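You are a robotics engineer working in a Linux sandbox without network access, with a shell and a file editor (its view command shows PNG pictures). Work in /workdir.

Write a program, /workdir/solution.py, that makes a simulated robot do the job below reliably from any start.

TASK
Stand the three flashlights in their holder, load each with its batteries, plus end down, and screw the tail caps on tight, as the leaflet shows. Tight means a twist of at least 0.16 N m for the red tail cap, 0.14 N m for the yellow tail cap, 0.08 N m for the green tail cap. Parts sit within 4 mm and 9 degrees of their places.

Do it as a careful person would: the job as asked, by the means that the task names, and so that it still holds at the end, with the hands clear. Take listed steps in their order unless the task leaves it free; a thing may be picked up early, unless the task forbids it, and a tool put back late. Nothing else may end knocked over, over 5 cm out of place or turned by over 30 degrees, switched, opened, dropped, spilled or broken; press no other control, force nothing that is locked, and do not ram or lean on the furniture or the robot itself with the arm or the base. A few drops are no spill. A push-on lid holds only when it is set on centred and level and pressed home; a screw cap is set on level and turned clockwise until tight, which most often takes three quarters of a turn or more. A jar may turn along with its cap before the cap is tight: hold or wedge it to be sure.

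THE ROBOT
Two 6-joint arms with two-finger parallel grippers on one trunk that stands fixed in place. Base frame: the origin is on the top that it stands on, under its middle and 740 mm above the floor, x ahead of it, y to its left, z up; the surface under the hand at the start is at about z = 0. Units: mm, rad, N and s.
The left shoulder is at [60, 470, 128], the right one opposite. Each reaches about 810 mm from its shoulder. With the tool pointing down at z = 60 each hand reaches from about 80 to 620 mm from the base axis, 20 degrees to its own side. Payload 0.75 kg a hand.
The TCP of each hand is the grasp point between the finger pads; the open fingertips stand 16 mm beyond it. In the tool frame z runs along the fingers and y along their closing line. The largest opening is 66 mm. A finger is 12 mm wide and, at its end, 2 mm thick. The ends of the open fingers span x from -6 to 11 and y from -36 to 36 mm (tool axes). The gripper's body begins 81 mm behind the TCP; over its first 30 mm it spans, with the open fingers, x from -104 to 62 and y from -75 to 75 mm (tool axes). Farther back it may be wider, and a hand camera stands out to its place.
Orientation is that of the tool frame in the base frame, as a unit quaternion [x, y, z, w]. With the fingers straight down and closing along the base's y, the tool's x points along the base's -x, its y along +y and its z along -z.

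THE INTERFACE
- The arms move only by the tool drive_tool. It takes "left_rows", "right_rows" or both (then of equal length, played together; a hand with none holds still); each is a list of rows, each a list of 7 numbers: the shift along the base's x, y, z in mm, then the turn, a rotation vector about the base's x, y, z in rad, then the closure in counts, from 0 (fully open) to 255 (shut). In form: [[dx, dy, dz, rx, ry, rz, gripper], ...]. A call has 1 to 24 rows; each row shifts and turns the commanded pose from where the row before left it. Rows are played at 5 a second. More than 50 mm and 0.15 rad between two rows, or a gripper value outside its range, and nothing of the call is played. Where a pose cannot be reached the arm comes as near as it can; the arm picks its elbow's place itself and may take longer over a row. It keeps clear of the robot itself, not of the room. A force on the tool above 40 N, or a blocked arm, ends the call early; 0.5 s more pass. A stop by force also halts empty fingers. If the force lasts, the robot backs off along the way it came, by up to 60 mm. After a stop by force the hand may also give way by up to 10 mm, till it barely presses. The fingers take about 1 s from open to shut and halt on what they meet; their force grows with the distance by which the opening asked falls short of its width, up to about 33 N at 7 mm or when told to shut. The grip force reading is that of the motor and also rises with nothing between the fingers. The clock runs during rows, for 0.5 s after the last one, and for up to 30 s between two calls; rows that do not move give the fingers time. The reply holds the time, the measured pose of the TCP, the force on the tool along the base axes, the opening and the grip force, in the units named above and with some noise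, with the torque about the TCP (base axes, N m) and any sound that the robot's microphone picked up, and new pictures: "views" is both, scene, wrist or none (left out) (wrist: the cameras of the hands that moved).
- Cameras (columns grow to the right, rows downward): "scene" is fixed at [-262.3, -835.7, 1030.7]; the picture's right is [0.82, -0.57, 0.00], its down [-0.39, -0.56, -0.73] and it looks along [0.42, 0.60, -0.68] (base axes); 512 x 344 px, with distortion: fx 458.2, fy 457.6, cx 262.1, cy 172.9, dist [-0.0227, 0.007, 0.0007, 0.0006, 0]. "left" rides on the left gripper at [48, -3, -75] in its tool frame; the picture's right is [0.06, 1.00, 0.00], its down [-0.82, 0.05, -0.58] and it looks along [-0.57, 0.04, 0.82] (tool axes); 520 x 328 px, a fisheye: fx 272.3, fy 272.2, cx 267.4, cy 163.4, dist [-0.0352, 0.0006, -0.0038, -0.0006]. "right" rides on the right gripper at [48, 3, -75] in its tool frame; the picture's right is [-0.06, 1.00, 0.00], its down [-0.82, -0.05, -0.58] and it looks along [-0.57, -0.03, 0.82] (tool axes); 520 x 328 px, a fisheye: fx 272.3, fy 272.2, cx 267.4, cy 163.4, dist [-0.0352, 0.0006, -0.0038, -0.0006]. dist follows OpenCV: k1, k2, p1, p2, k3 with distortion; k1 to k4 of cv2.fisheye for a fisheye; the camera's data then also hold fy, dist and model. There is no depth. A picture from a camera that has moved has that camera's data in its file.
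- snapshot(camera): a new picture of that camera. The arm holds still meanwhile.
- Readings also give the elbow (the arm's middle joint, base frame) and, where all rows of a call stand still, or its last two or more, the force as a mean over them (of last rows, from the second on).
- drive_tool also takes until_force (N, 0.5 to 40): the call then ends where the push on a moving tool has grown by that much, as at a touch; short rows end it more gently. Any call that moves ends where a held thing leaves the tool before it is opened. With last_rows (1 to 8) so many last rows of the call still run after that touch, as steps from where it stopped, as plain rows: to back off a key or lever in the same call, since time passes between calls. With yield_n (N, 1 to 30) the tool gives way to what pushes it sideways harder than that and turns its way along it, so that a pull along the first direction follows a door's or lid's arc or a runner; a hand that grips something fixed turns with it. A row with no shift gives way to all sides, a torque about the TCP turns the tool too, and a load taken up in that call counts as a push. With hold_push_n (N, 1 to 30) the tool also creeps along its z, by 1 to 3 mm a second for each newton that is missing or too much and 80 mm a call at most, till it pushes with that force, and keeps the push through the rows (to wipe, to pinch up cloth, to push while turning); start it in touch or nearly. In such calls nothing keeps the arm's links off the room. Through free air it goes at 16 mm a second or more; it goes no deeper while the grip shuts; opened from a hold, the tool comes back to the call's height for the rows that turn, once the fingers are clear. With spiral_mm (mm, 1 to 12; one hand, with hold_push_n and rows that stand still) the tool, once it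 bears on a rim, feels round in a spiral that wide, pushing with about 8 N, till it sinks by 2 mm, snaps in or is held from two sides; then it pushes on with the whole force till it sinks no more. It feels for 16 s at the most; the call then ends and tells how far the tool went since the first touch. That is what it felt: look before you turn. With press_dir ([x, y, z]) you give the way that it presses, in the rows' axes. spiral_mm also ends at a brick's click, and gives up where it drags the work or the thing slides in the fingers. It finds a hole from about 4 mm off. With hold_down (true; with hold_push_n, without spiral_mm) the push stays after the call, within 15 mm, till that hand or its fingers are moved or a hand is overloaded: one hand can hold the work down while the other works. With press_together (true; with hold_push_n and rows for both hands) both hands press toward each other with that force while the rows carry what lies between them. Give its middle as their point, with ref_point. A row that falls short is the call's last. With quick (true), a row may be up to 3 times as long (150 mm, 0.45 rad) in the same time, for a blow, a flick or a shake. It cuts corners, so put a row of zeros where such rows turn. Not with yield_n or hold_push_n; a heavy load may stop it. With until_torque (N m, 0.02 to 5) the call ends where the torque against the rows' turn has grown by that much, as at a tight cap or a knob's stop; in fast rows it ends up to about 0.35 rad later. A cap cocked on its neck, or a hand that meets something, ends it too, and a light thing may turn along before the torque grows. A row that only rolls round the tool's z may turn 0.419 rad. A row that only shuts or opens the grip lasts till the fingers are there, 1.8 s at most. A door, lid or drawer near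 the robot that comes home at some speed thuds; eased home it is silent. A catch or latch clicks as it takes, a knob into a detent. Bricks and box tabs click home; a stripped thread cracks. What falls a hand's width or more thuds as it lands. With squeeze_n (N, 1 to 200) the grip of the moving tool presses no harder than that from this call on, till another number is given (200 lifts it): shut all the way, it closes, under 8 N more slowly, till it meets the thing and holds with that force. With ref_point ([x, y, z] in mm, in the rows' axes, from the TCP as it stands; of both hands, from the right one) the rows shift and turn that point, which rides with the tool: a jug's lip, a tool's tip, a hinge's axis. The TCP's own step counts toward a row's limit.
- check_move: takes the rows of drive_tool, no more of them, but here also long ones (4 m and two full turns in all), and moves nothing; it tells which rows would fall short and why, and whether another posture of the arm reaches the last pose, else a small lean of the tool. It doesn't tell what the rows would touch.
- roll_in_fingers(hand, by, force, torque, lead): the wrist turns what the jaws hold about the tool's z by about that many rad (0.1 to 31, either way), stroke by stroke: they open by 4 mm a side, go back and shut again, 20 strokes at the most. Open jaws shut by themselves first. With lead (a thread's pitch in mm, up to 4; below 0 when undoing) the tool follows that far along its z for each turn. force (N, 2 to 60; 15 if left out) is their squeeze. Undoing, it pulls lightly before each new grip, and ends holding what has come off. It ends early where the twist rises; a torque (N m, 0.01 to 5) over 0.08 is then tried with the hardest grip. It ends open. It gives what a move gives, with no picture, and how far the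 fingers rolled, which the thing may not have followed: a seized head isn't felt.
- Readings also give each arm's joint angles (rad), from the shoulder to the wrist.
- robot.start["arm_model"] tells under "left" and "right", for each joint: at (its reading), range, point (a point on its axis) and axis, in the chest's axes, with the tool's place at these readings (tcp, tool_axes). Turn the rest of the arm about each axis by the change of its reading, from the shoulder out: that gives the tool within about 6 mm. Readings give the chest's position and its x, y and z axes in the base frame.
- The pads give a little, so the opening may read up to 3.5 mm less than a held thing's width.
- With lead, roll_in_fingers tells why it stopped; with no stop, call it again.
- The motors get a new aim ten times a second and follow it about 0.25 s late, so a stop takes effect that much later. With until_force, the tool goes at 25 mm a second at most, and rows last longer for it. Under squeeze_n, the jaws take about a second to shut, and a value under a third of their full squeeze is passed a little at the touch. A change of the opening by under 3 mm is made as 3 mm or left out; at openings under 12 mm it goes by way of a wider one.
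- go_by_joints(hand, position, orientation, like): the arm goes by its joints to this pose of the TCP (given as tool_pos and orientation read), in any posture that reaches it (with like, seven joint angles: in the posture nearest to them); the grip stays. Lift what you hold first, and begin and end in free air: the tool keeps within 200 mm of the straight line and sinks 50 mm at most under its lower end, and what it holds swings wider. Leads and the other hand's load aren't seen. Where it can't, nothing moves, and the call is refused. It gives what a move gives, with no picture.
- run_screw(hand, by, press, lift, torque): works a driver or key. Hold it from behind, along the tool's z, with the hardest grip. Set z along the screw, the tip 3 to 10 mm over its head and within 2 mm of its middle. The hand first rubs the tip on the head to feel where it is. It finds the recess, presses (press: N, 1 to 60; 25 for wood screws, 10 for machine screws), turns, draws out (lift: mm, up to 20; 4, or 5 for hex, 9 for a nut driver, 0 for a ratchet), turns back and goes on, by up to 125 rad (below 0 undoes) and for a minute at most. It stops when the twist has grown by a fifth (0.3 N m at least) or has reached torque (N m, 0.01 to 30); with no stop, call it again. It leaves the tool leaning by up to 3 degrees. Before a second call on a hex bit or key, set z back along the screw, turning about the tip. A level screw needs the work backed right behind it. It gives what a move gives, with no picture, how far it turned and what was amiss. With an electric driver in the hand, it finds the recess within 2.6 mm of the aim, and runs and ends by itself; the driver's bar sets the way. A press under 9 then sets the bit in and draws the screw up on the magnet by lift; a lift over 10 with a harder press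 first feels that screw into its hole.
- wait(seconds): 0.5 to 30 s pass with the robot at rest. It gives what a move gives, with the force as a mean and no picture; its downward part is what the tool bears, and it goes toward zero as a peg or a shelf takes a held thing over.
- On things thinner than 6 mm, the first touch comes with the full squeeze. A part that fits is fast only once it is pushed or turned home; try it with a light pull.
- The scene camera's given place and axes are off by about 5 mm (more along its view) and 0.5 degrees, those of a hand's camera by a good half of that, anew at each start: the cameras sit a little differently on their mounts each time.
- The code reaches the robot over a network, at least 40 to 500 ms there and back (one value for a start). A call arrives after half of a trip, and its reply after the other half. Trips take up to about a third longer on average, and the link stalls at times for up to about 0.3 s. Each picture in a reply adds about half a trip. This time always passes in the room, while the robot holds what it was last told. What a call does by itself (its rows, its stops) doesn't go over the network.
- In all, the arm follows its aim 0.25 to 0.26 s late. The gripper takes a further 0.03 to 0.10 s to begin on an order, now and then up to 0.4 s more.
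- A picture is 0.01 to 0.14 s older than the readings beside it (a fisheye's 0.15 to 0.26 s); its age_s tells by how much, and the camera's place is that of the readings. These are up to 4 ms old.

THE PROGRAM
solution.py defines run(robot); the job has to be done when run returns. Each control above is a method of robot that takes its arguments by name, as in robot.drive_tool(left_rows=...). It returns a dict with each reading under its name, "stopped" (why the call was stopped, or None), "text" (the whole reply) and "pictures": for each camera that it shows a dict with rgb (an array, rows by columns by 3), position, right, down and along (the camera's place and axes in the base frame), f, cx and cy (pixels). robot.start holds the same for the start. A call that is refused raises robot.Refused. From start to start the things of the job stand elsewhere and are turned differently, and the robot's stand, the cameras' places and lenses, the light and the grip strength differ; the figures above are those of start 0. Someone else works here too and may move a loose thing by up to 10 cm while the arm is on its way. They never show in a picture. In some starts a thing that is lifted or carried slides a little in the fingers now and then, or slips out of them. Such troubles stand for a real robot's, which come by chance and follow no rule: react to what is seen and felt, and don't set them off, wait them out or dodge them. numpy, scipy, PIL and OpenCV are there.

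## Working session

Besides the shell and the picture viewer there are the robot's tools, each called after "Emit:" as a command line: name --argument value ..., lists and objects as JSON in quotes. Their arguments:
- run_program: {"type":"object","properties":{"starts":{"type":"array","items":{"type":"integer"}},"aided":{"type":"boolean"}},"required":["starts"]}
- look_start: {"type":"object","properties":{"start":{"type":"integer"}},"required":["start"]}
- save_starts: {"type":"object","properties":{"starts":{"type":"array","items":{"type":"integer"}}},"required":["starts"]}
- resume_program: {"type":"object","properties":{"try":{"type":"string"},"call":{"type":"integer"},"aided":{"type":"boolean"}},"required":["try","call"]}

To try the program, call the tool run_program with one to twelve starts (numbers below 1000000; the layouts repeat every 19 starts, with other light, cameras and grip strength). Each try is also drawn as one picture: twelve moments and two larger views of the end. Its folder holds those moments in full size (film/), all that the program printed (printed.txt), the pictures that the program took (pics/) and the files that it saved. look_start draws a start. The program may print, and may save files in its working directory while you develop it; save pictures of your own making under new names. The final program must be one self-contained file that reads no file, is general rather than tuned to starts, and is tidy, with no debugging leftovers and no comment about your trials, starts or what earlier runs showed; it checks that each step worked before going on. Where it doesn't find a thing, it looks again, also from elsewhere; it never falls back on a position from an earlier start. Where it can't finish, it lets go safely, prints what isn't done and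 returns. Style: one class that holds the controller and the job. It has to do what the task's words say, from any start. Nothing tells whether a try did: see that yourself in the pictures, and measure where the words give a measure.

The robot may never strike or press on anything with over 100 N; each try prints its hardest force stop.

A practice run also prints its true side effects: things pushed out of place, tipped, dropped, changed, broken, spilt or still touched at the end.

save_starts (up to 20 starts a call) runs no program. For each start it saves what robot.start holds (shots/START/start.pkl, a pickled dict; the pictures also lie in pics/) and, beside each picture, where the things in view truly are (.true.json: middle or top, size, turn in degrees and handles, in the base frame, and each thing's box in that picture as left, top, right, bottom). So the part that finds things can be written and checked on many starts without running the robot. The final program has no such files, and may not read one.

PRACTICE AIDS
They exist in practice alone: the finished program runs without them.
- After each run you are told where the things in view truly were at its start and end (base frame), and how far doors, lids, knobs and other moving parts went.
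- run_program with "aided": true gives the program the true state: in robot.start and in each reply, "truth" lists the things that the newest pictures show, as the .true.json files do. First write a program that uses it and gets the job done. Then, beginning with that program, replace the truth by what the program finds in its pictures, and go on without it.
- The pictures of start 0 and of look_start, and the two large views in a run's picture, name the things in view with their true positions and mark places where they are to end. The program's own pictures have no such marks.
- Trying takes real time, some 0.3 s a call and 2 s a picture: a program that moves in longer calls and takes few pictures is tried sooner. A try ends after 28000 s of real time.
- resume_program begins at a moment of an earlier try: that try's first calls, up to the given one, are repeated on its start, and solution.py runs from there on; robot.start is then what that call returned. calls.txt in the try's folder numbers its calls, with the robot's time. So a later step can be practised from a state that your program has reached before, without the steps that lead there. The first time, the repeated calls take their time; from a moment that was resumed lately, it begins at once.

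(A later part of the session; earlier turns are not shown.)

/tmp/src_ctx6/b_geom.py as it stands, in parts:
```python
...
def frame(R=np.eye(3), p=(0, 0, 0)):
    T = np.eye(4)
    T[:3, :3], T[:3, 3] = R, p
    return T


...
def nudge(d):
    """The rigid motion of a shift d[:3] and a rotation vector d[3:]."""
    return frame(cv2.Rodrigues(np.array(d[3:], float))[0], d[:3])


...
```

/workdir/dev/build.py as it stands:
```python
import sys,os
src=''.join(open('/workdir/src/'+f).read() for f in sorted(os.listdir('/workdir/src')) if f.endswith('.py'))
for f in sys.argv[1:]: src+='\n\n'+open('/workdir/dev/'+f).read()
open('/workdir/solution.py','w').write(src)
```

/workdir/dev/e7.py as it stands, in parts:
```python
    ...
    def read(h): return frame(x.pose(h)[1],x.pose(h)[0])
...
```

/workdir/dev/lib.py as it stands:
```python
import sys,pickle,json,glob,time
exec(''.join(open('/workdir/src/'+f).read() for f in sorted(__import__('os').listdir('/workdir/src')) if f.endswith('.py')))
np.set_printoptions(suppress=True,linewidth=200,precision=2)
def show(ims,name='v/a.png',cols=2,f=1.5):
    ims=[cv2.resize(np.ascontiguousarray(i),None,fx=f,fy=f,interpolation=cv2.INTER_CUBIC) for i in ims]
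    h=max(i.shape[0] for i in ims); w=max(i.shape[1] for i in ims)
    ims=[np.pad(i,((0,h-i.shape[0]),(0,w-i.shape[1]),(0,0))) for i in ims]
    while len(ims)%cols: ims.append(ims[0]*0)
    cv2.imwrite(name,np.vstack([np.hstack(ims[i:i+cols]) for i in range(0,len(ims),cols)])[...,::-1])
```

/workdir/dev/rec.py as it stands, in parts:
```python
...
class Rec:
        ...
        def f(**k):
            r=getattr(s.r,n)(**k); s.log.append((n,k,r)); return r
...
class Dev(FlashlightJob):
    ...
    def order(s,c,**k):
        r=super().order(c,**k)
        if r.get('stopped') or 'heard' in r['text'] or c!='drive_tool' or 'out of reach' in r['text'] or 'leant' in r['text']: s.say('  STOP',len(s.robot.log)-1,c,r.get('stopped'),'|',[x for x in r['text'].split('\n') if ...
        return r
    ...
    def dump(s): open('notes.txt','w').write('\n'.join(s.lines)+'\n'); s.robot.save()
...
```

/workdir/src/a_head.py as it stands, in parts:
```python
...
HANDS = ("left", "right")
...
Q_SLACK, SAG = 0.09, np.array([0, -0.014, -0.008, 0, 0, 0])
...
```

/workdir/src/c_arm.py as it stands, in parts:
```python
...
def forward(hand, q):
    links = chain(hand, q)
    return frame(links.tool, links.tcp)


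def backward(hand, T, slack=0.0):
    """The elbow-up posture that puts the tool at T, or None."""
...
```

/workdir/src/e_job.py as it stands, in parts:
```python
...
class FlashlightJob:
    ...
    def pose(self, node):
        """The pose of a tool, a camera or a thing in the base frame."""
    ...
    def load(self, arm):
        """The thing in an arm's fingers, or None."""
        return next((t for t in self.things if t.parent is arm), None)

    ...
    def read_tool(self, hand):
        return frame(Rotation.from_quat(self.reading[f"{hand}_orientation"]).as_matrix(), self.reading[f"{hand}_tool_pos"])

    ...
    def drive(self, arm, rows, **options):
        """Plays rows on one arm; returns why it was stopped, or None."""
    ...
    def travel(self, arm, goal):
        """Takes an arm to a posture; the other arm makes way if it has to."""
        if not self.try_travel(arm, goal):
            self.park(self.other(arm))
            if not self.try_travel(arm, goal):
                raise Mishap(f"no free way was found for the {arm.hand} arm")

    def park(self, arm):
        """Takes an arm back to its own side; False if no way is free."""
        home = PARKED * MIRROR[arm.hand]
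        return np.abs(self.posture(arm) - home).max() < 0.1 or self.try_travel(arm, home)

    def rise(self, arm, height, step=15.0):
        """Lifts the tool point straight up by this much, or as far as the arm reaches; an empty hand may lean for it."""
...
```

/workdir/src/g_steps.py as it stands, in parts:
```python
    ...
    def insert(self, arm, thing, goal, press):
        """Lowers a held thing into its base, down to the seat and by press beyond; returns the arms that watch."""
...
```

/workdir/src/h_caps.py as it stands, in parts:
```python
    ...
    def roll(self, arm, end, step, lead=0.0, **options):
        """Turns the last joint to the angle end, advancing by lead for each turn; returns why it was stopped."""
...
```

```bash
cd /workdir && cat > dev/calls.py <<'E'
import sys,pickle,os,numpy as np
src=''.join(open('/workdir/src/'+f).read() for f in sorted(os.listdir('/workdir/src')) if f.endswith('.py')); exec(src)
np.set_printoptions(suppress=True,linewidth=220,precision=1)
run,hand,a,b=sys.argv[1],sys.argv[2],int(sys.argv[3]),int(sys.argv[4])
L=pickle.load(open(f'/workdir/runs/{run}/log.pkl','rb'))
rd=lambda r:frame(Rotation.from_quat(r[hand+'_orientation']).as_matrix(),r[hand+'_tool_pos'])
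cmd=forward(hand,backward(hand,rd(L[0][2]),1)+SAG)
I=lambda v:' '.join('%d'%round(x) for x in v)
for i,(n,k,r) in enumerate(L[:b+1]):
    for row in k.get(hand+'_rows',[]): cmd=frame(Rotation.from_rotvec(row[3:6]).as_matrix()@cmd[:3,:3],cmd[:3,3]+row[:3])
    if i>=a and hand+'_rows' in k:
        T=rd(r); q=backward(hand,T,1); qc=backward(hand,cmd,1)
        print(i,len(k[hand+'_rows']),T[:3,3],'q',I(1000*q),'| lag',None if qc is None else I(1000*(qc-q)),'|',I(cmd[:3,3]-T[:3,3]),'| F',I(r[hand+'_contact_force']),'op',r[hand+'_opening'],(r['stopped'] or '')[:60],[x[:150] for x in r['text'].split('\n') if 'reach' in x or 'heard' in x or 'leant' in x] or '')
    if n!='snapshot' and n!='start' and hand+'_rows' in k:
        if r['stopped']: cmd=rd(r)
        elif hand+' hand out of reach' in r['text']: cmd=forward(hand,backward(hand,rd(r),1)+SAG)
E
python dev/calls.py 022_start45 right 586 648
```

```text
586 9 [228.8 -15.6 230.5] q 1195 476 884 50 1777 -534 | lag 0 -27 7 3 -3 3 | -2 -3 11 | F 6 13 6 op 39.4  
589 17 [226.4 -17.9 238.8] q 1205 475 857 31 1809 1133 | lag -11 -27 36 22 -37 4 | 1 -1 2 | F -5 -12 -12 op 39.4  
590 17 [228.7 -18.  239.4] q 1192 491 829 55 1833 2790 | lag 3 -43 66 -1 -62 15 | -2 -1 1 | F -1 -5 -6 op 39.4  
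591 3 [228.8 -17.9 239.4] q 1191 494 825 56 1836 2792 | lag 3 -46 71 -2 -65 13 | -2 -1 1 | F -1 -5 -5 op 39.4  
592 2 [229.4 -20.  242.7] q 1188 520 770 58 1893 2790 | lag 4 -42 59 2 -58 6 | -3 1 3 | F -5 -14 -12 op 39.5  
593 2 [228.2 -19.6 242.9] q 1188 519 771 65 1892 2792 | lag 4 -41 58 -5 -57 4 | -1 0 3 | F -3 -8 -4 op 56.5  
595 9 [229.9 -12.8 221. ] q 1192 518 847 57 1808 2791 | lag 7 -69 89 -15 -79 7 | -2 -3 7 | F 4 10 5 op 56.5  
596 6 [229.6 -14.7 218. ] q 1197 501 886 44 1781 2792 | lag 5 -78 80 -12 -73 9 | -2 -4 14 | F 4 13 5 op 56.5  
597 6 [228.9 -16.4 225. ] q 1199 487 885 39 1786 2793 | lag 2 -73 62 -7 -65 9 | -1 -3 17 | F 0 -1 -5 op 56.5  
599 20 [228.4 -15.7 228.3] q 1208 451 933 18 1731 8 | lag -8 -37 14 14 -11 -3 | 0 -4 14 | F 2 5 -2 op 56.5  
600 20 [226.1 -18.7 240.6] q 1198 445 901 50 1768 -2794 | lag 3 -31 45 -18 -47 1 | 2 -1 1 | F -3 -7 -4 op 56.5  
602 8 [228.4 -15.7 231.1] q 1193 461 907 55 1754 -2800 | lag 3 -18 49 -15 -50 11 | 2 1 -6 | F -1 -2 0 op 56.5  
603 6 [229.3 -14.6 221.7] q 1193 485 900 53 1765 -2799 | lag 6 -23 43 -20 -45 12 | 1 0 -2 | F -4 -12 -6 op 56.5  
604 5 [228.8 -16.  224.6] q 1193 483 893 53 1776 -2801 | lag 6 -21 36 -24 -43 14 | 2 1 -1 | F -5 -11 -6 op 56.5  
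606 2 [229.9 -16.3 225.3] q 1193 487 884 47 1784 -2797 | lag 6 -25 46 -18 -51 11 | 1 1 -1 | F -2 -5 0 op 40.1  
607 6 [230.1 -16.6 225.3] q 1193 471 911 46 1758 -2796 | lag 8 -54 53 -17 -50 12 | -2 -3 11 | F 5 12 6 op 40.1  
608 19 [228.7 -16.4 224.2] q 1200 446 955 35 1715 -902 | lag 0 -30 11 -6 -9 17 | 0 -3 11 | F 4 10 2 op 40.3  
609 19 [228.4 -20.1 230.8] q 1210 443 936 6 1745 1003 | lag -9 -27 31 23 -40 11 | 0 1 4 | F -3 -12 -11 op 40.1  
610 18 [227.5 -19.  233.5] q 1200 460 901 38 1775 2802 | lag 1 -44 69 -8 -72 11 | 1 0 1 | F -2 -6 -6 op 40.1  
611 3 [227.6 -18.9 233.5] q 1200 460 900 38 1776 2804 | lag 1 -45 70 -8 -73 10 | 1 0 1 | F -4 -10 -8 op 40.1  
612 2 [227.  -19.9 236.3] q 1203 461 889 30 1789 2810 | lag 1 -42 51 -15 -59 7 | 2 -1 5 | F -5 -11 -12 op 40.1  
613 2 [227.4 -19.8 242.4] q 1203 461 867 29 1802 2809 | lag 1 -42 73 -13 -72 9 | 2 -1 -1 | F -4 -9 -5 op 57.2  
615 9 [229.5 -14.5 220.8] q 1201 486 900 33 1764 2809 | lag -3 -24 66 -4 -64 4 | 2 0 -8 | F -1 0 3 op 57.2  
616 5 [230.5 -15.  221.7] q 1194 501 874 47 1790 2808 | lag 0 -38 72 -6 -72 3 | 1 0 -3 | F -3 -8 -4 op 57.2  
617 5 [230.5 -14.7 224.7] q 1193 502 860 48 1799 2806 | lag 0 -40 76 -3 -71 2 | 0 0 -3 | F -4 -8 -3 op 57.2  
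618 5 [230.2 -14.5 224.6] q 1193 502 862 50 1798 2803 | lag 0 -39 74 -1 -66 3 | 0 -1 -3 | F 0 -2 0 op 57.2  
620 21 [230.3 -11.7 209.1] q 1201 499 918 36 1742 -59 | lag -7 -37 18 13 -10 -7 | -1 -4 13 | F 6 13 5 op 57.2  
621 20 [228.5 -15.3 222.2] q 1189 495 882 68 1787 -2796 | lag 5 -32 54 -19 -55 -4 | 1 0 0 | F -3 -10 -6 op 57.2  
623 2 [228.6 -15.  223.5] q 1188 497 875 69 1791 -2802 | lag 5 -34 61 -21 -59 2 | 1 -1 -2 | F -5 -10 0 op 40.0  
624 6 [228.8 -15.3 223.4] q 1188 486 894 68 1774 -2801 | lag 6 -68 73 -15 -67 1 | -1 -4 11 | F 6 13 6 op 40.0  
625 19 [229.5 -15.2 222.8] q 1189 453 949 60 1716 -948 | lag 4 -36 20 -8 -12 16 | -2 -4 12 | F 4 9 1 op 40.0  
626 19 [227.9 -18.8 227. ] q 1201 449 940 32 1740 934 | lag -8 -33 31 20 -37 1 | -1 0 7 | F -2 -6 -9 op 39.8  
627 19 [228.8 -18.6 233.8] q 1192 465 892 51 1780 2796 | lag 2 -49 81 1 -78 7 | -1 0 0 | F 1 1 -1 op 39.7  
628 3 [228.8 -18.6 233.6] q 1192 465 893 52 1779 2798 | lag 2 -48 80 1 -78 6 | -1 0 0 | F 1 1 -1 op 39.7  
629 2 [228.8 -20.1 233.4] q 1191 464 894 50 1785 2798 | lag 2 -58 76 -2 -75 1 | -1 -2 5 | F -2 -5 -9 op 39.7  
630 2 [228.7 -20.1 233.7] q 1190 463 895 54 1784 2798 | lag 3 -57 75 -5 -73 2 | -1 -2 5 | F 0 2 -1 op 56.6  
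632 7 [228.7 -16.6 227.2] q 1194 470 906 50 1763 2799 | lag 4 -27 74 -8 -71 5 | 0 1 -9 | F 2 3 4 op 56.6  
633 5 [229.4 -16.1 220.7] q 1196 481 910 43 1762 2800 | lag 4 -30 71 -8 -72 6 | 0 1 -7 | F -3 -8 -3 op 56.6  
634 5 [229.2 -15.8 222.4] q 1196 485 897 44 1773 2807 | lag 5 -34 70 -9 -73 1 | 0 1 -4 | F -2 -8 -4 op 56.6  
636 21 [228.7 -11.3 208.2] q 1209 485 944 22 1717 -53 | lag -8 -34 23 13 -17 -12 | 0 -3 10 | F 3 7 1 op 56.6  
637 20 [227.6 -14.9 219.3] q 1196 481 914 53 1757 -2797 | lag 4 -30 53 -18 -57 -5 | 1 0 -1 | F -5 -10 -5 op 56.6  
639 5 [228.  -13.1 219.6] q 1195 484 909 57 1752 -2799 | lag 6 -36 61 -23 -59 1 | 1 -1 -1 | F 0 -2 -1 op 56.6  
640 5 [230.7 -15.7 220.4] q 1196 483 908 37 1760 -2801 | lag 7 -35 50 -19 -50 5 | 0 -1 2 | F -3 -7 -5 op 56.6  
641 5 [229.8 -15.8 224.1] q 1197 483 895 39 1771 -2799 | lag 9 -35 53 -21 -54 7 | 0 0 1 | F -3 -9 -6 op 56.6  
643 2 [229.4 -17.  226.5] q 1199 483 887 35 1784 -2798 | lag 7 -35 62 -17 -66 6 | 0 1 -1 | F -5 -13 -12 op 40.1  
644 6 [230.  -14.7 224.4] q 1199 486 889 36 1772 -2798 | lag 6 -33 76 -12 -66 6 | -1 -1 -6 | F 1 0 5 op 40.1  
645 19 [229.4 -15.2 222.9] q 1201 454 945 32 1719 -931 | lag 3 -2 21 -7 -15 5 | 0 0 -5 | F 3 7 13 op 40.1  
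646 19 [229.8 -18.1 222.4] q 1210 461 936 4 1742 942 | lag -5 -9 33 21 -40 0 | -1 3 -5 | F -4 -11 -5 op 40.1  
647 19 [228.5 -17.7 222.7] q 1211 474 913 8 1766 1564 | lag -6 -23 58 16 -65 1244 | 1 2 -6 | F -3 -8 -9 op 40.1 stopped in row 8 (right hand): the torque grew by the amount 
648 1 [228.6 -17.6 222.7] q 1212 474 913 4 1765 1575 | lag -1 0 0 4 1 9 | 0 0 0 | F -1 -1 -2 op 40.1  
```

```bash
cd /workdir && cat > dev/x7.py <<'E'
def run(robot):
    j=Dev(Rec(robot)); I=lambda v:' '.join('%d'%round(x) for x in v)
    for arm in j.arms: j.rise(arm,290-j.pose(arm)[2,3])
    j.park(j.arms[0]); arm=j.arms[1]; h='right'
    def show(tag):
        T=j.read_tool(h); print(tag,'lag',I(1000*(backward(h,arm.command,0.5)-arm.q)),'|',I(arm.command[:3,3]-T[:3,3]),'q6 %.1f'%arm.q[5],'t %.1f'%j.reading['time'])
    def cone(tag):
        for e in (-2.8,-1.4,0,1.4,2.8): j.roll(arm,e,0.14); show(tag)
    def sync():
        T=arm.command
        r=j.order('go_by_joints',hand=h,position=T[:3,3].tolist(),orientation=Rotation.from_matrix(T[:3,:3]).as_quat().tolist(),like=list(j.reading[h+'_joint angles']))
        print([x for x in r['text'].split('\n') if not x.startswith(('left','right','chest'))]); show('sync'); j.drive(arm,np.zeros((3,6))); show('rest')
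    j.travel(arm,np.array([0.3,0.2,0.95,0,2.0,0])); show('at'); cone('first')
    sync(); cone('synced')
    arm.command=arm.command@nudge([4,0,3,0.02,0.02,0]); sync(); cone('again')
    j.dump()
E
python dev/build.py rec.py x7.py
cat > /tmp/a.py <<'E'
import sys; sys.path.insert(0,'/workdir/dev')
from lib import *
L=pickle.load(open('/workdir/runs/022_start54/log.pkl','rb'))
P=[list(r['pictures'].values())[0]['rgb'] for n,k,r in L[:40] if n=='snapshot']
print(len(P)); show(P[7:13],cols=3,f=1.2)
E
python /tmp/a.py
```

```text
16
```

Emit:
run_program --starts '[7]' --aided true

```text
start 7: the program ran to its end; ended at 75 s after 25 calls; force stops 0; side effects: none; picture: runs/023_start7/film.png
truly, at the start (base frame, mm): flashlight holder middle [233.0, -14.0, 14.0], turned 99.0 degrees; red flashlight middle [364.0, -57.0, 84.0], turned -178.0 degrees; d cell middle [258.0, 239.0, 22.0], turned -88.0 degrees; d cell middle [260.0, 179.0, 22.0], turned -88.0 degrees; yellow flashlight middle [339.0, 393.0, 98.0], turned -106.0 degrees; c cell middle [401.0, -266.0, 18.0], turned -120.0 degrees; c cell middle [375.0, -310.0, 18.0], turned -120.0 degrees; c cell middle [349.0, -355.0, 18.0], turned -120.0 degrees; green flashlight middle [154.0, 273.0, 73.0], turned -50.0 degrees; penlight cell middle [256.0, 328.0, 12.0], turned -88.0 degrees; penlight cell middle [257.0, 288.0, 12.0], turned -88.0 degrees; red tail cap middle [387.0, 33.0, 12.0], turned -163.0 degrees; yellow tail cap middle [79.0, -134.0, 12.0], turned -28.0 degrees; green tail cap middle [375.0, -126.0, 12.0], turned -11.0 degrees; battery rest middle [258.0, 248.0, 4.0], turned -88.0 degrees; flashlight leaflet middle [624.0, -31.0, 133.0], turned -101.0 degrees
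truly, at the end (base frame, mm): flashlight holder middle [233.0, -14.0, 14.0], turned 99.0 degrees; red flashlight middle [364.0, -57.0, 84.0], turned -178.0 degrees; d cell middle [258.0, 239.0, 22.0], turned -88.0 degrees; d cell middle [260.0, 179.0, 22.0], turned -88.0 degrees; yellow flashlight middle [339.0, 393.0, 98.0], turned -106.0 degrees; c cell middle [401.0, -266.0, 18.0], turned -120.0 degrees; c cell middle [375.0, -310.0, 18.0], turned -120.0 degrees; c cell middle [349.0, -355.0, 18.0], turned -120.0 degrees; green flashlight middle [154.0, 273.0, 73.0], turned -50.0 degrees; penlight cell middle [256.0, 328.0, 12.0], turned -88.0 degrees; penlight cell middle [257.0, 288.0, 12.0], turned -88.0 degrees; red tail cap middle [387.0, 33.0, 12.0], turned -163.0 degrees; yellow tail cap middle [79.0, -134.0, 12.0], turned -28.0 degrees; green tail cap middle [375.0, -126.0, 12.0], turned -11.0 degrees; side plate middle [315.0, 535.0, 50.0], turned 0.0 degrees; door plate middle [315.0, 585.0, 50.0], turned 0.0 degrees
at lag -2 -39 2 2 1 2 | -8 -3 15 q6 -0.0 t 13.1
first lag 0 -32 -4 -3 -4 -5 | -5 -2 13 q6 -2.8 t 17.9
first lag 0 -30 -6 3 -2 9 | -5 -1 13 q6 -1.4 t 20.6
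first lag -1 -29 -9 4 2 10 | -6 -1 13 q6 -0.0 t 23.4
first lag -2 -29 -5 4 -4 10 | -5 -1 13 q6 1.4 t 26.3
first lag -1 -29 -4 4 -5 6 | -5 -1 12 q6 2.8 t 29.1
['time: 30.0']
sync lag -2 -29 -3 4 -6 -1 | -5 -1 12 q6 2.8 t 30.0
rest lag -2 -26 -7 4 -2 -1 | -4 -1 12 q6 2.8 t 31.3
synced lag 0 -25 -5 2 -1 -6 | -5 -1 11 q6 -2.8 t 40.8
synced lag 0 -23 -5 -1 -4 9 | -4 -1 10 q6 -1.4 t 43.6
synced lag -3 -22 -7 4 5 6 | -5 -2 10 q6 0.0 t 46.5
synced lag 0 -22 -5 -1 2 10 | -4 -2 10 q6 1.4 t 49.1
synced lag 0 -22 -5 1 3 10 | -5 -1 10 q6 2.8 t 52.0
['time: 53.0']
sync lag -5 -22 -1 3 -1 4 | -4 -3 9 q6 2.8 t 53.0
rest lag -3 -23 -1 1 -2 1 | -4 -2 9 q6 2.8 t 54.2
again lag -1 -21 -2 0 -3 -8 | -3 -2 9 q6 -2.8 t 63.8
again lag -2 -20 -3 1 -2 5 | -3 -2 9 q6 -1.4 t 66.4
again lag -2 -19 -3 1 -1 6 | -3 -2 9 q6 -0.0 t 69.3
again lag -2 -20 -3 2 -2 6 | -3 -1 9 q6 1.4 t 72.2
again lag -1 -19 -8 -2 2 7 | -3 -2 10 q6 2.8 t 74.9
```

View /workdir/v/a.png

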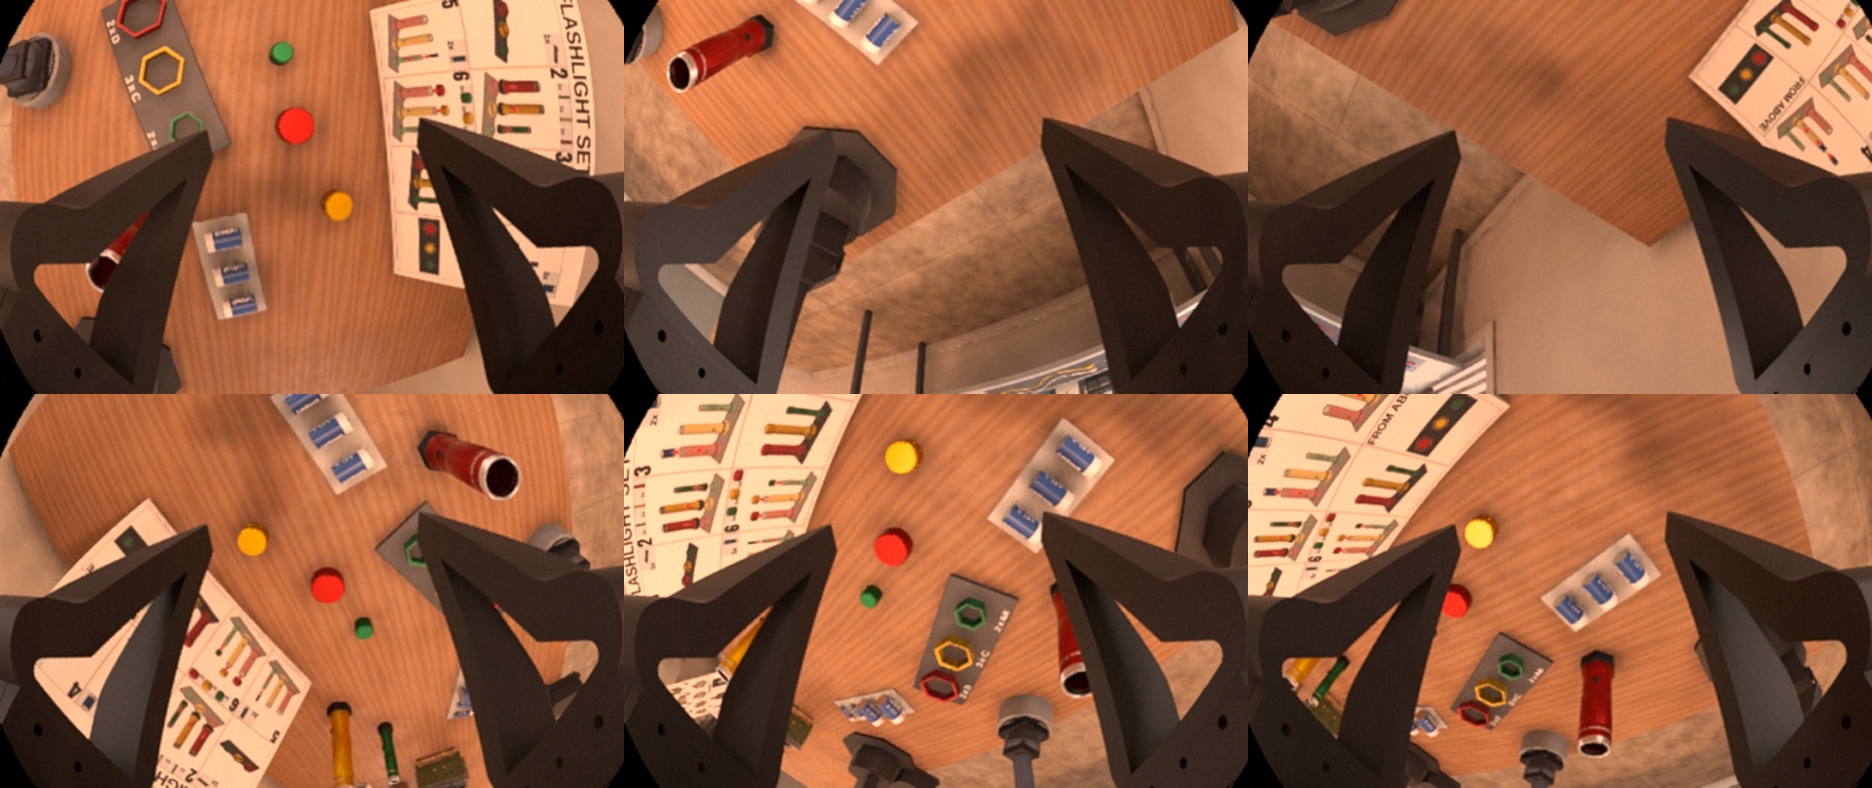

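```bash
cd /workdir && ls shots | wc -l && cat > /tmp/a.py <<'E'
import sys; sys.path.insert(0,'/workdir/dev')
from lib import *
import os
out={}
for f in sorted(glob.glob('/workdir/runs/01[3]_*/log.pkl')+glob.glob('/workdir/runs/02[12]_*/log.pkl')):
    L=pickle.load(open(f,'rb')); name=f.split('/')[-2]
    S=[(k['camera'],r['pictures'][k['camera']]) for n,k,r in L if n=='snapshot'][:14]
    out[name]=(L[0][2],S)
pickle.dump(out,open('/workdir/dev/surveys.pkl','wb'))
for name,(st,S) in out.items():
    txt=''
    for h in HANDS:
        P=np.array([p['rgb'] for c,p in S if c==h]+[st['pictures'][h]['rgb']]).astype(float)
        mid=P[:,5:110,150:380].reshape(-1,3); mid=mid[mid.max(1)>60]
        lg=np.log(mid[:,[0,2]]/(mid[:,[1]]+1e-3)+1e-3); w=np.median(lg,0)
        fin=np.median(P,0); fin=np.vstack([fin[250:300,95:115].reshape(-1,3),fin[250:300,425:445].reshape(-1,3)]).mean(0)
        A=P.reshape(-1,3); top=A[A.min(1)>np.percentile(A.min(1),97)]; top=top[top.max(1)<250]; top=np.median(top,0) if len(top) else np.ones(3)
        txt+=f' | wood {w[0]:.2f} {w[1]:.2f} v{np.median(mid.max(1)):.0f} fin {np.log(fin[0]/fin[1]):.2f} {np.log(fin[2]/fin[1]):.2f} v{fin[1]:.0f} top {np.log(top[0]/top[1]):.2f} {np.log(top[2]/top[1]):.2f}'
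    print(name[2:].replace('_start','/').ljust(5),txt)
E
python /tmp/a.py
```

```text
20
3/19   | wood 0.30 -0.32 v152 fin 0.06 -0.06 v30 top 0.07 -0.11 | wood 0.25 -0.29 v159 fin -0.00 -0.01 v38 top 0.03 -0.08
3/20   | wood 0.28 -0.33 v173 fin 0.05 -0.08 v38 top 0.06 -0.11 | wood 0.27 -0.30 v141 fin 0.03 -0.03 v36 top 0.06 -0.09
3/21   | wood 0.28 -0.33 v173 fin 0.06 -0.09 v37 top 0.05 -0.10 | wood 0.28 -0.33 v142 fin 0.03 -0.08 v33 top 0.06 -0.12
3/22   | wood 0.29 -0.36 v160 fin 0.10 -0.16 v35 top 0.07 -0.13 | wood 0.26 -0.30 v135 fin 0.02 -0.05 v28 top 0.04 -0.09
3/25   | wood 0.30 -0.35 v165 fin 0.08 -0.11 v43 top 0.07 -0.13 | wood 0.34 -0.33 v131 fin 0.11 -0.07 v30 top 0.12 -0.12
3/27   | wood 0.28 -0.34 v147 fin 0.07 -0.10 v33 top 0.06 -0.12 | wood 0.29 -0.35 v155 fin 0.05 -0.10 v31 top 0.07 -0.13
3/29   | wood 0.27 -0.33 v161 fin 0.04 -0.07 v32 top 0.05 -0.10 | wood 0.27 -0.31 v164 fin 0.04 -0.05 v33 top 0.06 -0.09
3/32   | wood 0.24 -0.29 v140 fin -0.01 -0.01 v32 top 0.02 -0.06 | wood 0.27 -0.31 v171 fin 0.03 -0.05 v38 top 0.03 -0.07
3/34   | wood 0.27 -0.30 v137 fin 0.03 -0.04 v31 top 0.04 -0.09 | wood 0.28 -0.32 v135 fin 0.02 -0.03 v29 top 0.05 -0.09
3/36   | wood 0.26 -0.31 v164 fin 0.02 -0.06 v38 top 0.04 -0.09 | wood 0.31 -0.32 v155 fin 0.06 -0.05 v33 top 0.09 -0.10
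1/0    | wood 0.24 -0.29 v165 fin -0.02 -0.02 v39 top 0.02 -0.08 | wood 0.27 -0.31 v135 fin 0.02 -0.04 v30 top 0.05 -0.09
1/11   | wood 0.27 -0.31 v147 fin 0.03 -0.08 v37 top 0.06 -0.09 | wood 0.29 -0.34 v145 fin 0.06 -0.07 v35 top 0.08 -0.12
1/14   | wood 0.28 -0.32 v158 fin 0.10 -0.14 v41 top 0.06 -0.10 | wood 0.32 -0.35 v149 fin 0.10 -0.11 v32 top 0.11 -0.13
1/2    | wood 0.28 -0.33 v155 fin 0.05 -0.07 v30 top 0.06 -0.10 | wood 0.26 -0.29 v195 fin 0.03 -0.03 v46 top 0.00 0.00
1/3    | wood 0.29 -0.32 v152 fin 0.04 -0.03 v31 top 0.06 -0.09 | wood 0.27 -0.30 v150 fin 0.02 -0.03 v34 top 0.06 -0.09
1/7    | wood 0.31 -0.37 v183 fin 0.08 -0.11 v38 top 0.08 -0.14 | wood 0.24 -0.29 v152 fin -0.02 -0.01 v36 top 0.04 -0.09
2/38   | wood 0.29 -0.34 v136 fin 0.04 -0.06 v27 top 0.06 -0.12 | wood 0.24 -0.28 v164 fin 0.05 -0.10 v54 top 0.03 -0.07
2/40   | wood 0.30 -0.36 v152 fin 0.08 -0.11 v35 top 0.08 -0.13 | wood 0.27 -0.32 v135 fin 0.03 -0.07 v31 top 0.06 -0.11
2/43   | wood 0.26 -0.32 v138 fin 0.02 -0.05 v29 top 0.04 -0.10 | wood 0.24 -0.30 v133 fin -0.03 -0.02 v28 top 0.02 -0.10
2/45   | wood 0.27 -0.32 v131 fin 0.02 -0.05 v28 top 0.05 -0.10 | wood 0.26 -0.32 v145 fin 0.02 -0.06 v35 top 0.05 -0.12
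2/46   | wood 0.32 -0.36 v175 fin 0.10 -0.11 v34 top 0.10 -0.13 | wood 0.28 -0.33 v139 fin 0.05 -0.07 v33 top 0.06 -0.10
2/49   | wood 0.26 -0.29 v152 fin 0.00 -0.01 v36 top 0.03 -0.07 | wood 0.26 -0.31 v158 fin 0.02 -0.05 v35 top 0.05 -0.11
2/52   | wood 0.28 -0.33 v159 fin 0.09 -0.13 v38 top 0.05 -0.10 | wood 0.23 -0.30 v133 fin -0.01 -0.05 v29 top 0.02 -0.08
2/54   | wood 0.26 -0.32 v145 fin 0.03 -0.06 v35 top 0.04 -0.09 | wood 0.56 -0.50 v189 fin 0.40 -0.29 v29 top 0.20 -0.13
```

Emit:
save_starts --starts '[100,101,102,103,104,105,106,107,108,109,110,111,112,113,114,115,116,117,118,119]'

```text
shots/100: start.pkl, pics/000_scene.true.json, pics/000_right.true.json, pics/000_left.true.json
shots/101: start.pkl, pics/000_scene.true.json, pics/000_right.true.json, pics/000_left.true.json
shots/102: start.pkl, pics/000_scene.true.json, pics/000_right.true.json, pics/000_left.true.json
shots/103: start.pkl, pics/000_scene.true.json, pics/000_right.true.json, pics/000_left.true.json
shots/104: start.pkl, pics/000_scene.true.json, pics/000_right.true.json, pics/000_left.true.json
shots/105: start.pkl, pics/000_scene.true.json, pics/000_right.true.json, pics/000_left.true.json
shots/106: start.pkl, pics/000_scene.true.json, pics/000_right.true.json, pics/000_left.true.json
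shots/107: start.pkl, pics/000_scene.true.json, pics/000_right.true.json, pics/000_left.true.json
shots/108: start.pkl, pics/000_scene.true.json, pics/000_right.true.json, pics/000_left.true.json
shots/109: start.pkl, pics/000_scene.true.json, pics/000_right.true.json, pics/000_left.true.json
shots/110: start.pkl, pics/000_scene.true.json, pics/000_right.true.json, pics/000_left.true.json
shots/111: start.pkl, pics/000_scene.true.json, pics/000_right.true.json, pics/000_left.true.json
shots/112: start.pkl, pics/000_scene.true.json, pics/000_right.true.json, pics/000_left.true.json
shots/113: start.pkl, pics/000_scene.true.json, pics/000_right.true.json, pics/000_left.true.json
shots/114: start.pkl, pics/000_scene.true.json, pics/000_right.true.json, pics/000_left.true.json
shots/115: start.pkl, pics/000_scene.true.json, pics/000_right.true.json, pics/000_left.true.json
shots/116: start.pkl, pics/000_scene.true.json, pics/000_right.true.json, pics/000_left.true.json
shots/117: start.pkl, pics/000_scene.true.json, pics/000_right.true.json, pics/000_left.true.json
shots/118: start.pkl, pics/000_scene.true.json, pics/000_right.true.json, pics/000_left.true.json
shots/119: start.pkl, pics/000_scene.true.json, pics/000_right.true.json, pics/000_left.true.json
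```

Emit:
save_starts --starts '[120,121,122,123,124,125,126,127,128,129,130,131,132,133,134,135,136,137,138,139]'

```text
shots/120: start.pkl, pics/000_scene.true.json, pics/000_right.true.json, pics/000_left.true.json
shots/121: start.pkl, pics/000_scene.true.json, pics/000_right.true.json, pics/000_left.true.json
shots/122: start.pkl, pics/000_scene.true.json, pics/000_right.true.json, pics/000_left.true.json
shots/123: start.pkl, pics/000_scene.true.json, pics/000_right.true.json, pics/000_left.true.json
shots/124: start.pkl, pics/000_scene.true.json, pics/000_right.true.json, pics/000_left.true.json
shots/125: start.pkl, pics/000_scene.true.json, pics/000_right.true.json, pics/000_left.true.json
shots/126: start.pkl, pics/000_scene.true.json, pics/000_right.true.json, pics/000_left.true.json
shots/127: start.pkl, pics/000_scene.true.json, pics/000_right.true.json, pics/000_left.true.json
shots/128: start.pkl, pics/000_scene.true.json, pics/000_right.true.json, pics/000_left.true.json
shots/129: start.pkl, pics/000_scene.true.json, pics/000_right.true.json, pics/000_left.true.json
shots/130: start.pkl, pics/000_scene.true.json, pics/000_right.true.json, pics/000_left.true.json
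shots/131: start.pkl, pics/000_scene.true.json, pics/000_right.true.json, pics/000_left.true.json
shots/132: start.pkl, pics/000_scene.true.json, pics/000_right.true.json, pics/000_left.true.json
shots/133: start.pkl, pics/000_scene.true.json, pics/000_right.true.json, pics/000_left.true.json
shots/134: start.pkl, pics/000_scene.true.json, pics/000_right.true.json, pics/000_left.true.json
shots/135: start.pkl, pics/000_scene.true.json, pics/000_right.true.json, pics/000_left.true.json
shots/136: start.pkl, pics/000_scene.true.json, pics/000_right.true.json, pics/000_left.true.json
shots/137: start.pkl, pics/000_scene.true.json, pics/000_right.true.json, pics/000_left.true.json
shots/138: start.pkl, pics/000_scene.true.json, pics/000_right.true.json, pics/000_left.true.json
shots/139: start.pkl, pics/000_scene.true.json, pics/000_right.true.json, pics/000_left.true.json
```

Emit:
save_starts --starts '[140,141,142,143,144,145,146,147,148,149,150,151,152,153,154,155,156,157,158,54]'

```text
shots/140: start.pkl, pics/000_scene.true.json, pics/000_right.true.json, pics/000_left.true.json
shots/141: start.pkl, pics/000_scene.true.json, pics/000_right.true.json, pics/000_left.true.json
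shots/142: start.pkl, pics/000_scene.true.json, pics/000_right.true.json, pics/000_left.true.json
shots/143: start.pkl, pics/000_scene.true.json, pics/000_right.true.json, pics/000_left.true.json
shots/144: start.pkl, pics/000_scene.true.json, pics/000_right.true.json, pics/000_left.true.json
shots/145: start.pkl, pics/000_scene.true.json, pics/000_right.true.json, pics/000_left.true.json
shots/146: start.pkl, pics/000_scene.true.json, pics/000_right.true.json, pics/000_left.true.json
shots/147: start.pkl, pics/000_scene.true.json, pics/000_right.true.json, pics/000_left.true.json
shots/148: start.pkl, pics/000_scene.true.json, pics/000_right.true.json, pics/000_left.true.json
shots/149: start.pkl, pics/000_scene.true.json, pics/000_right.true.json, pics/000_left.true.json
shots/150: start.pkl, pics/000_scene.true.json, pics/000_right.true.json, pics/000_left.true.json
shots/151: start.pkl, pics/000_scene.true.json, pics/000_right.true.json, pics/000_left.true.json
shots/152: start.pkl, pics/000_scene.true.json, pics/000_right.true.json, pics/000_left.true.json
shots/153: start.pkl, pics/000_scene.true.json, pics/000_right.true.json, pics/000_left.true.json
shots/154: start.pkl, pics/000_scene.true.json, pics/000_right.true.json, pics/000_left.true.json
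shots/155: start.pkl, pics/000_scene.true.json, pics/000_right.true.json, pics/000_left.true.json
shots/156: start.pkl, pics/000_scene.true.json, pics/000_right.true.json, pics/000_left.true.json
shots/157: start.pkl, pics/000_scene.true.json, pics/000_right.true.json, pics/000_left.true.json
shots/158: start.pkl, pics/000_scene.true.json, pics/000_right.true.json, pics/000_left.true.json
shots/54: start.pkl, pics/000_scene.true.json, pics/000_right.true.json, pics/000_left.true.json
```

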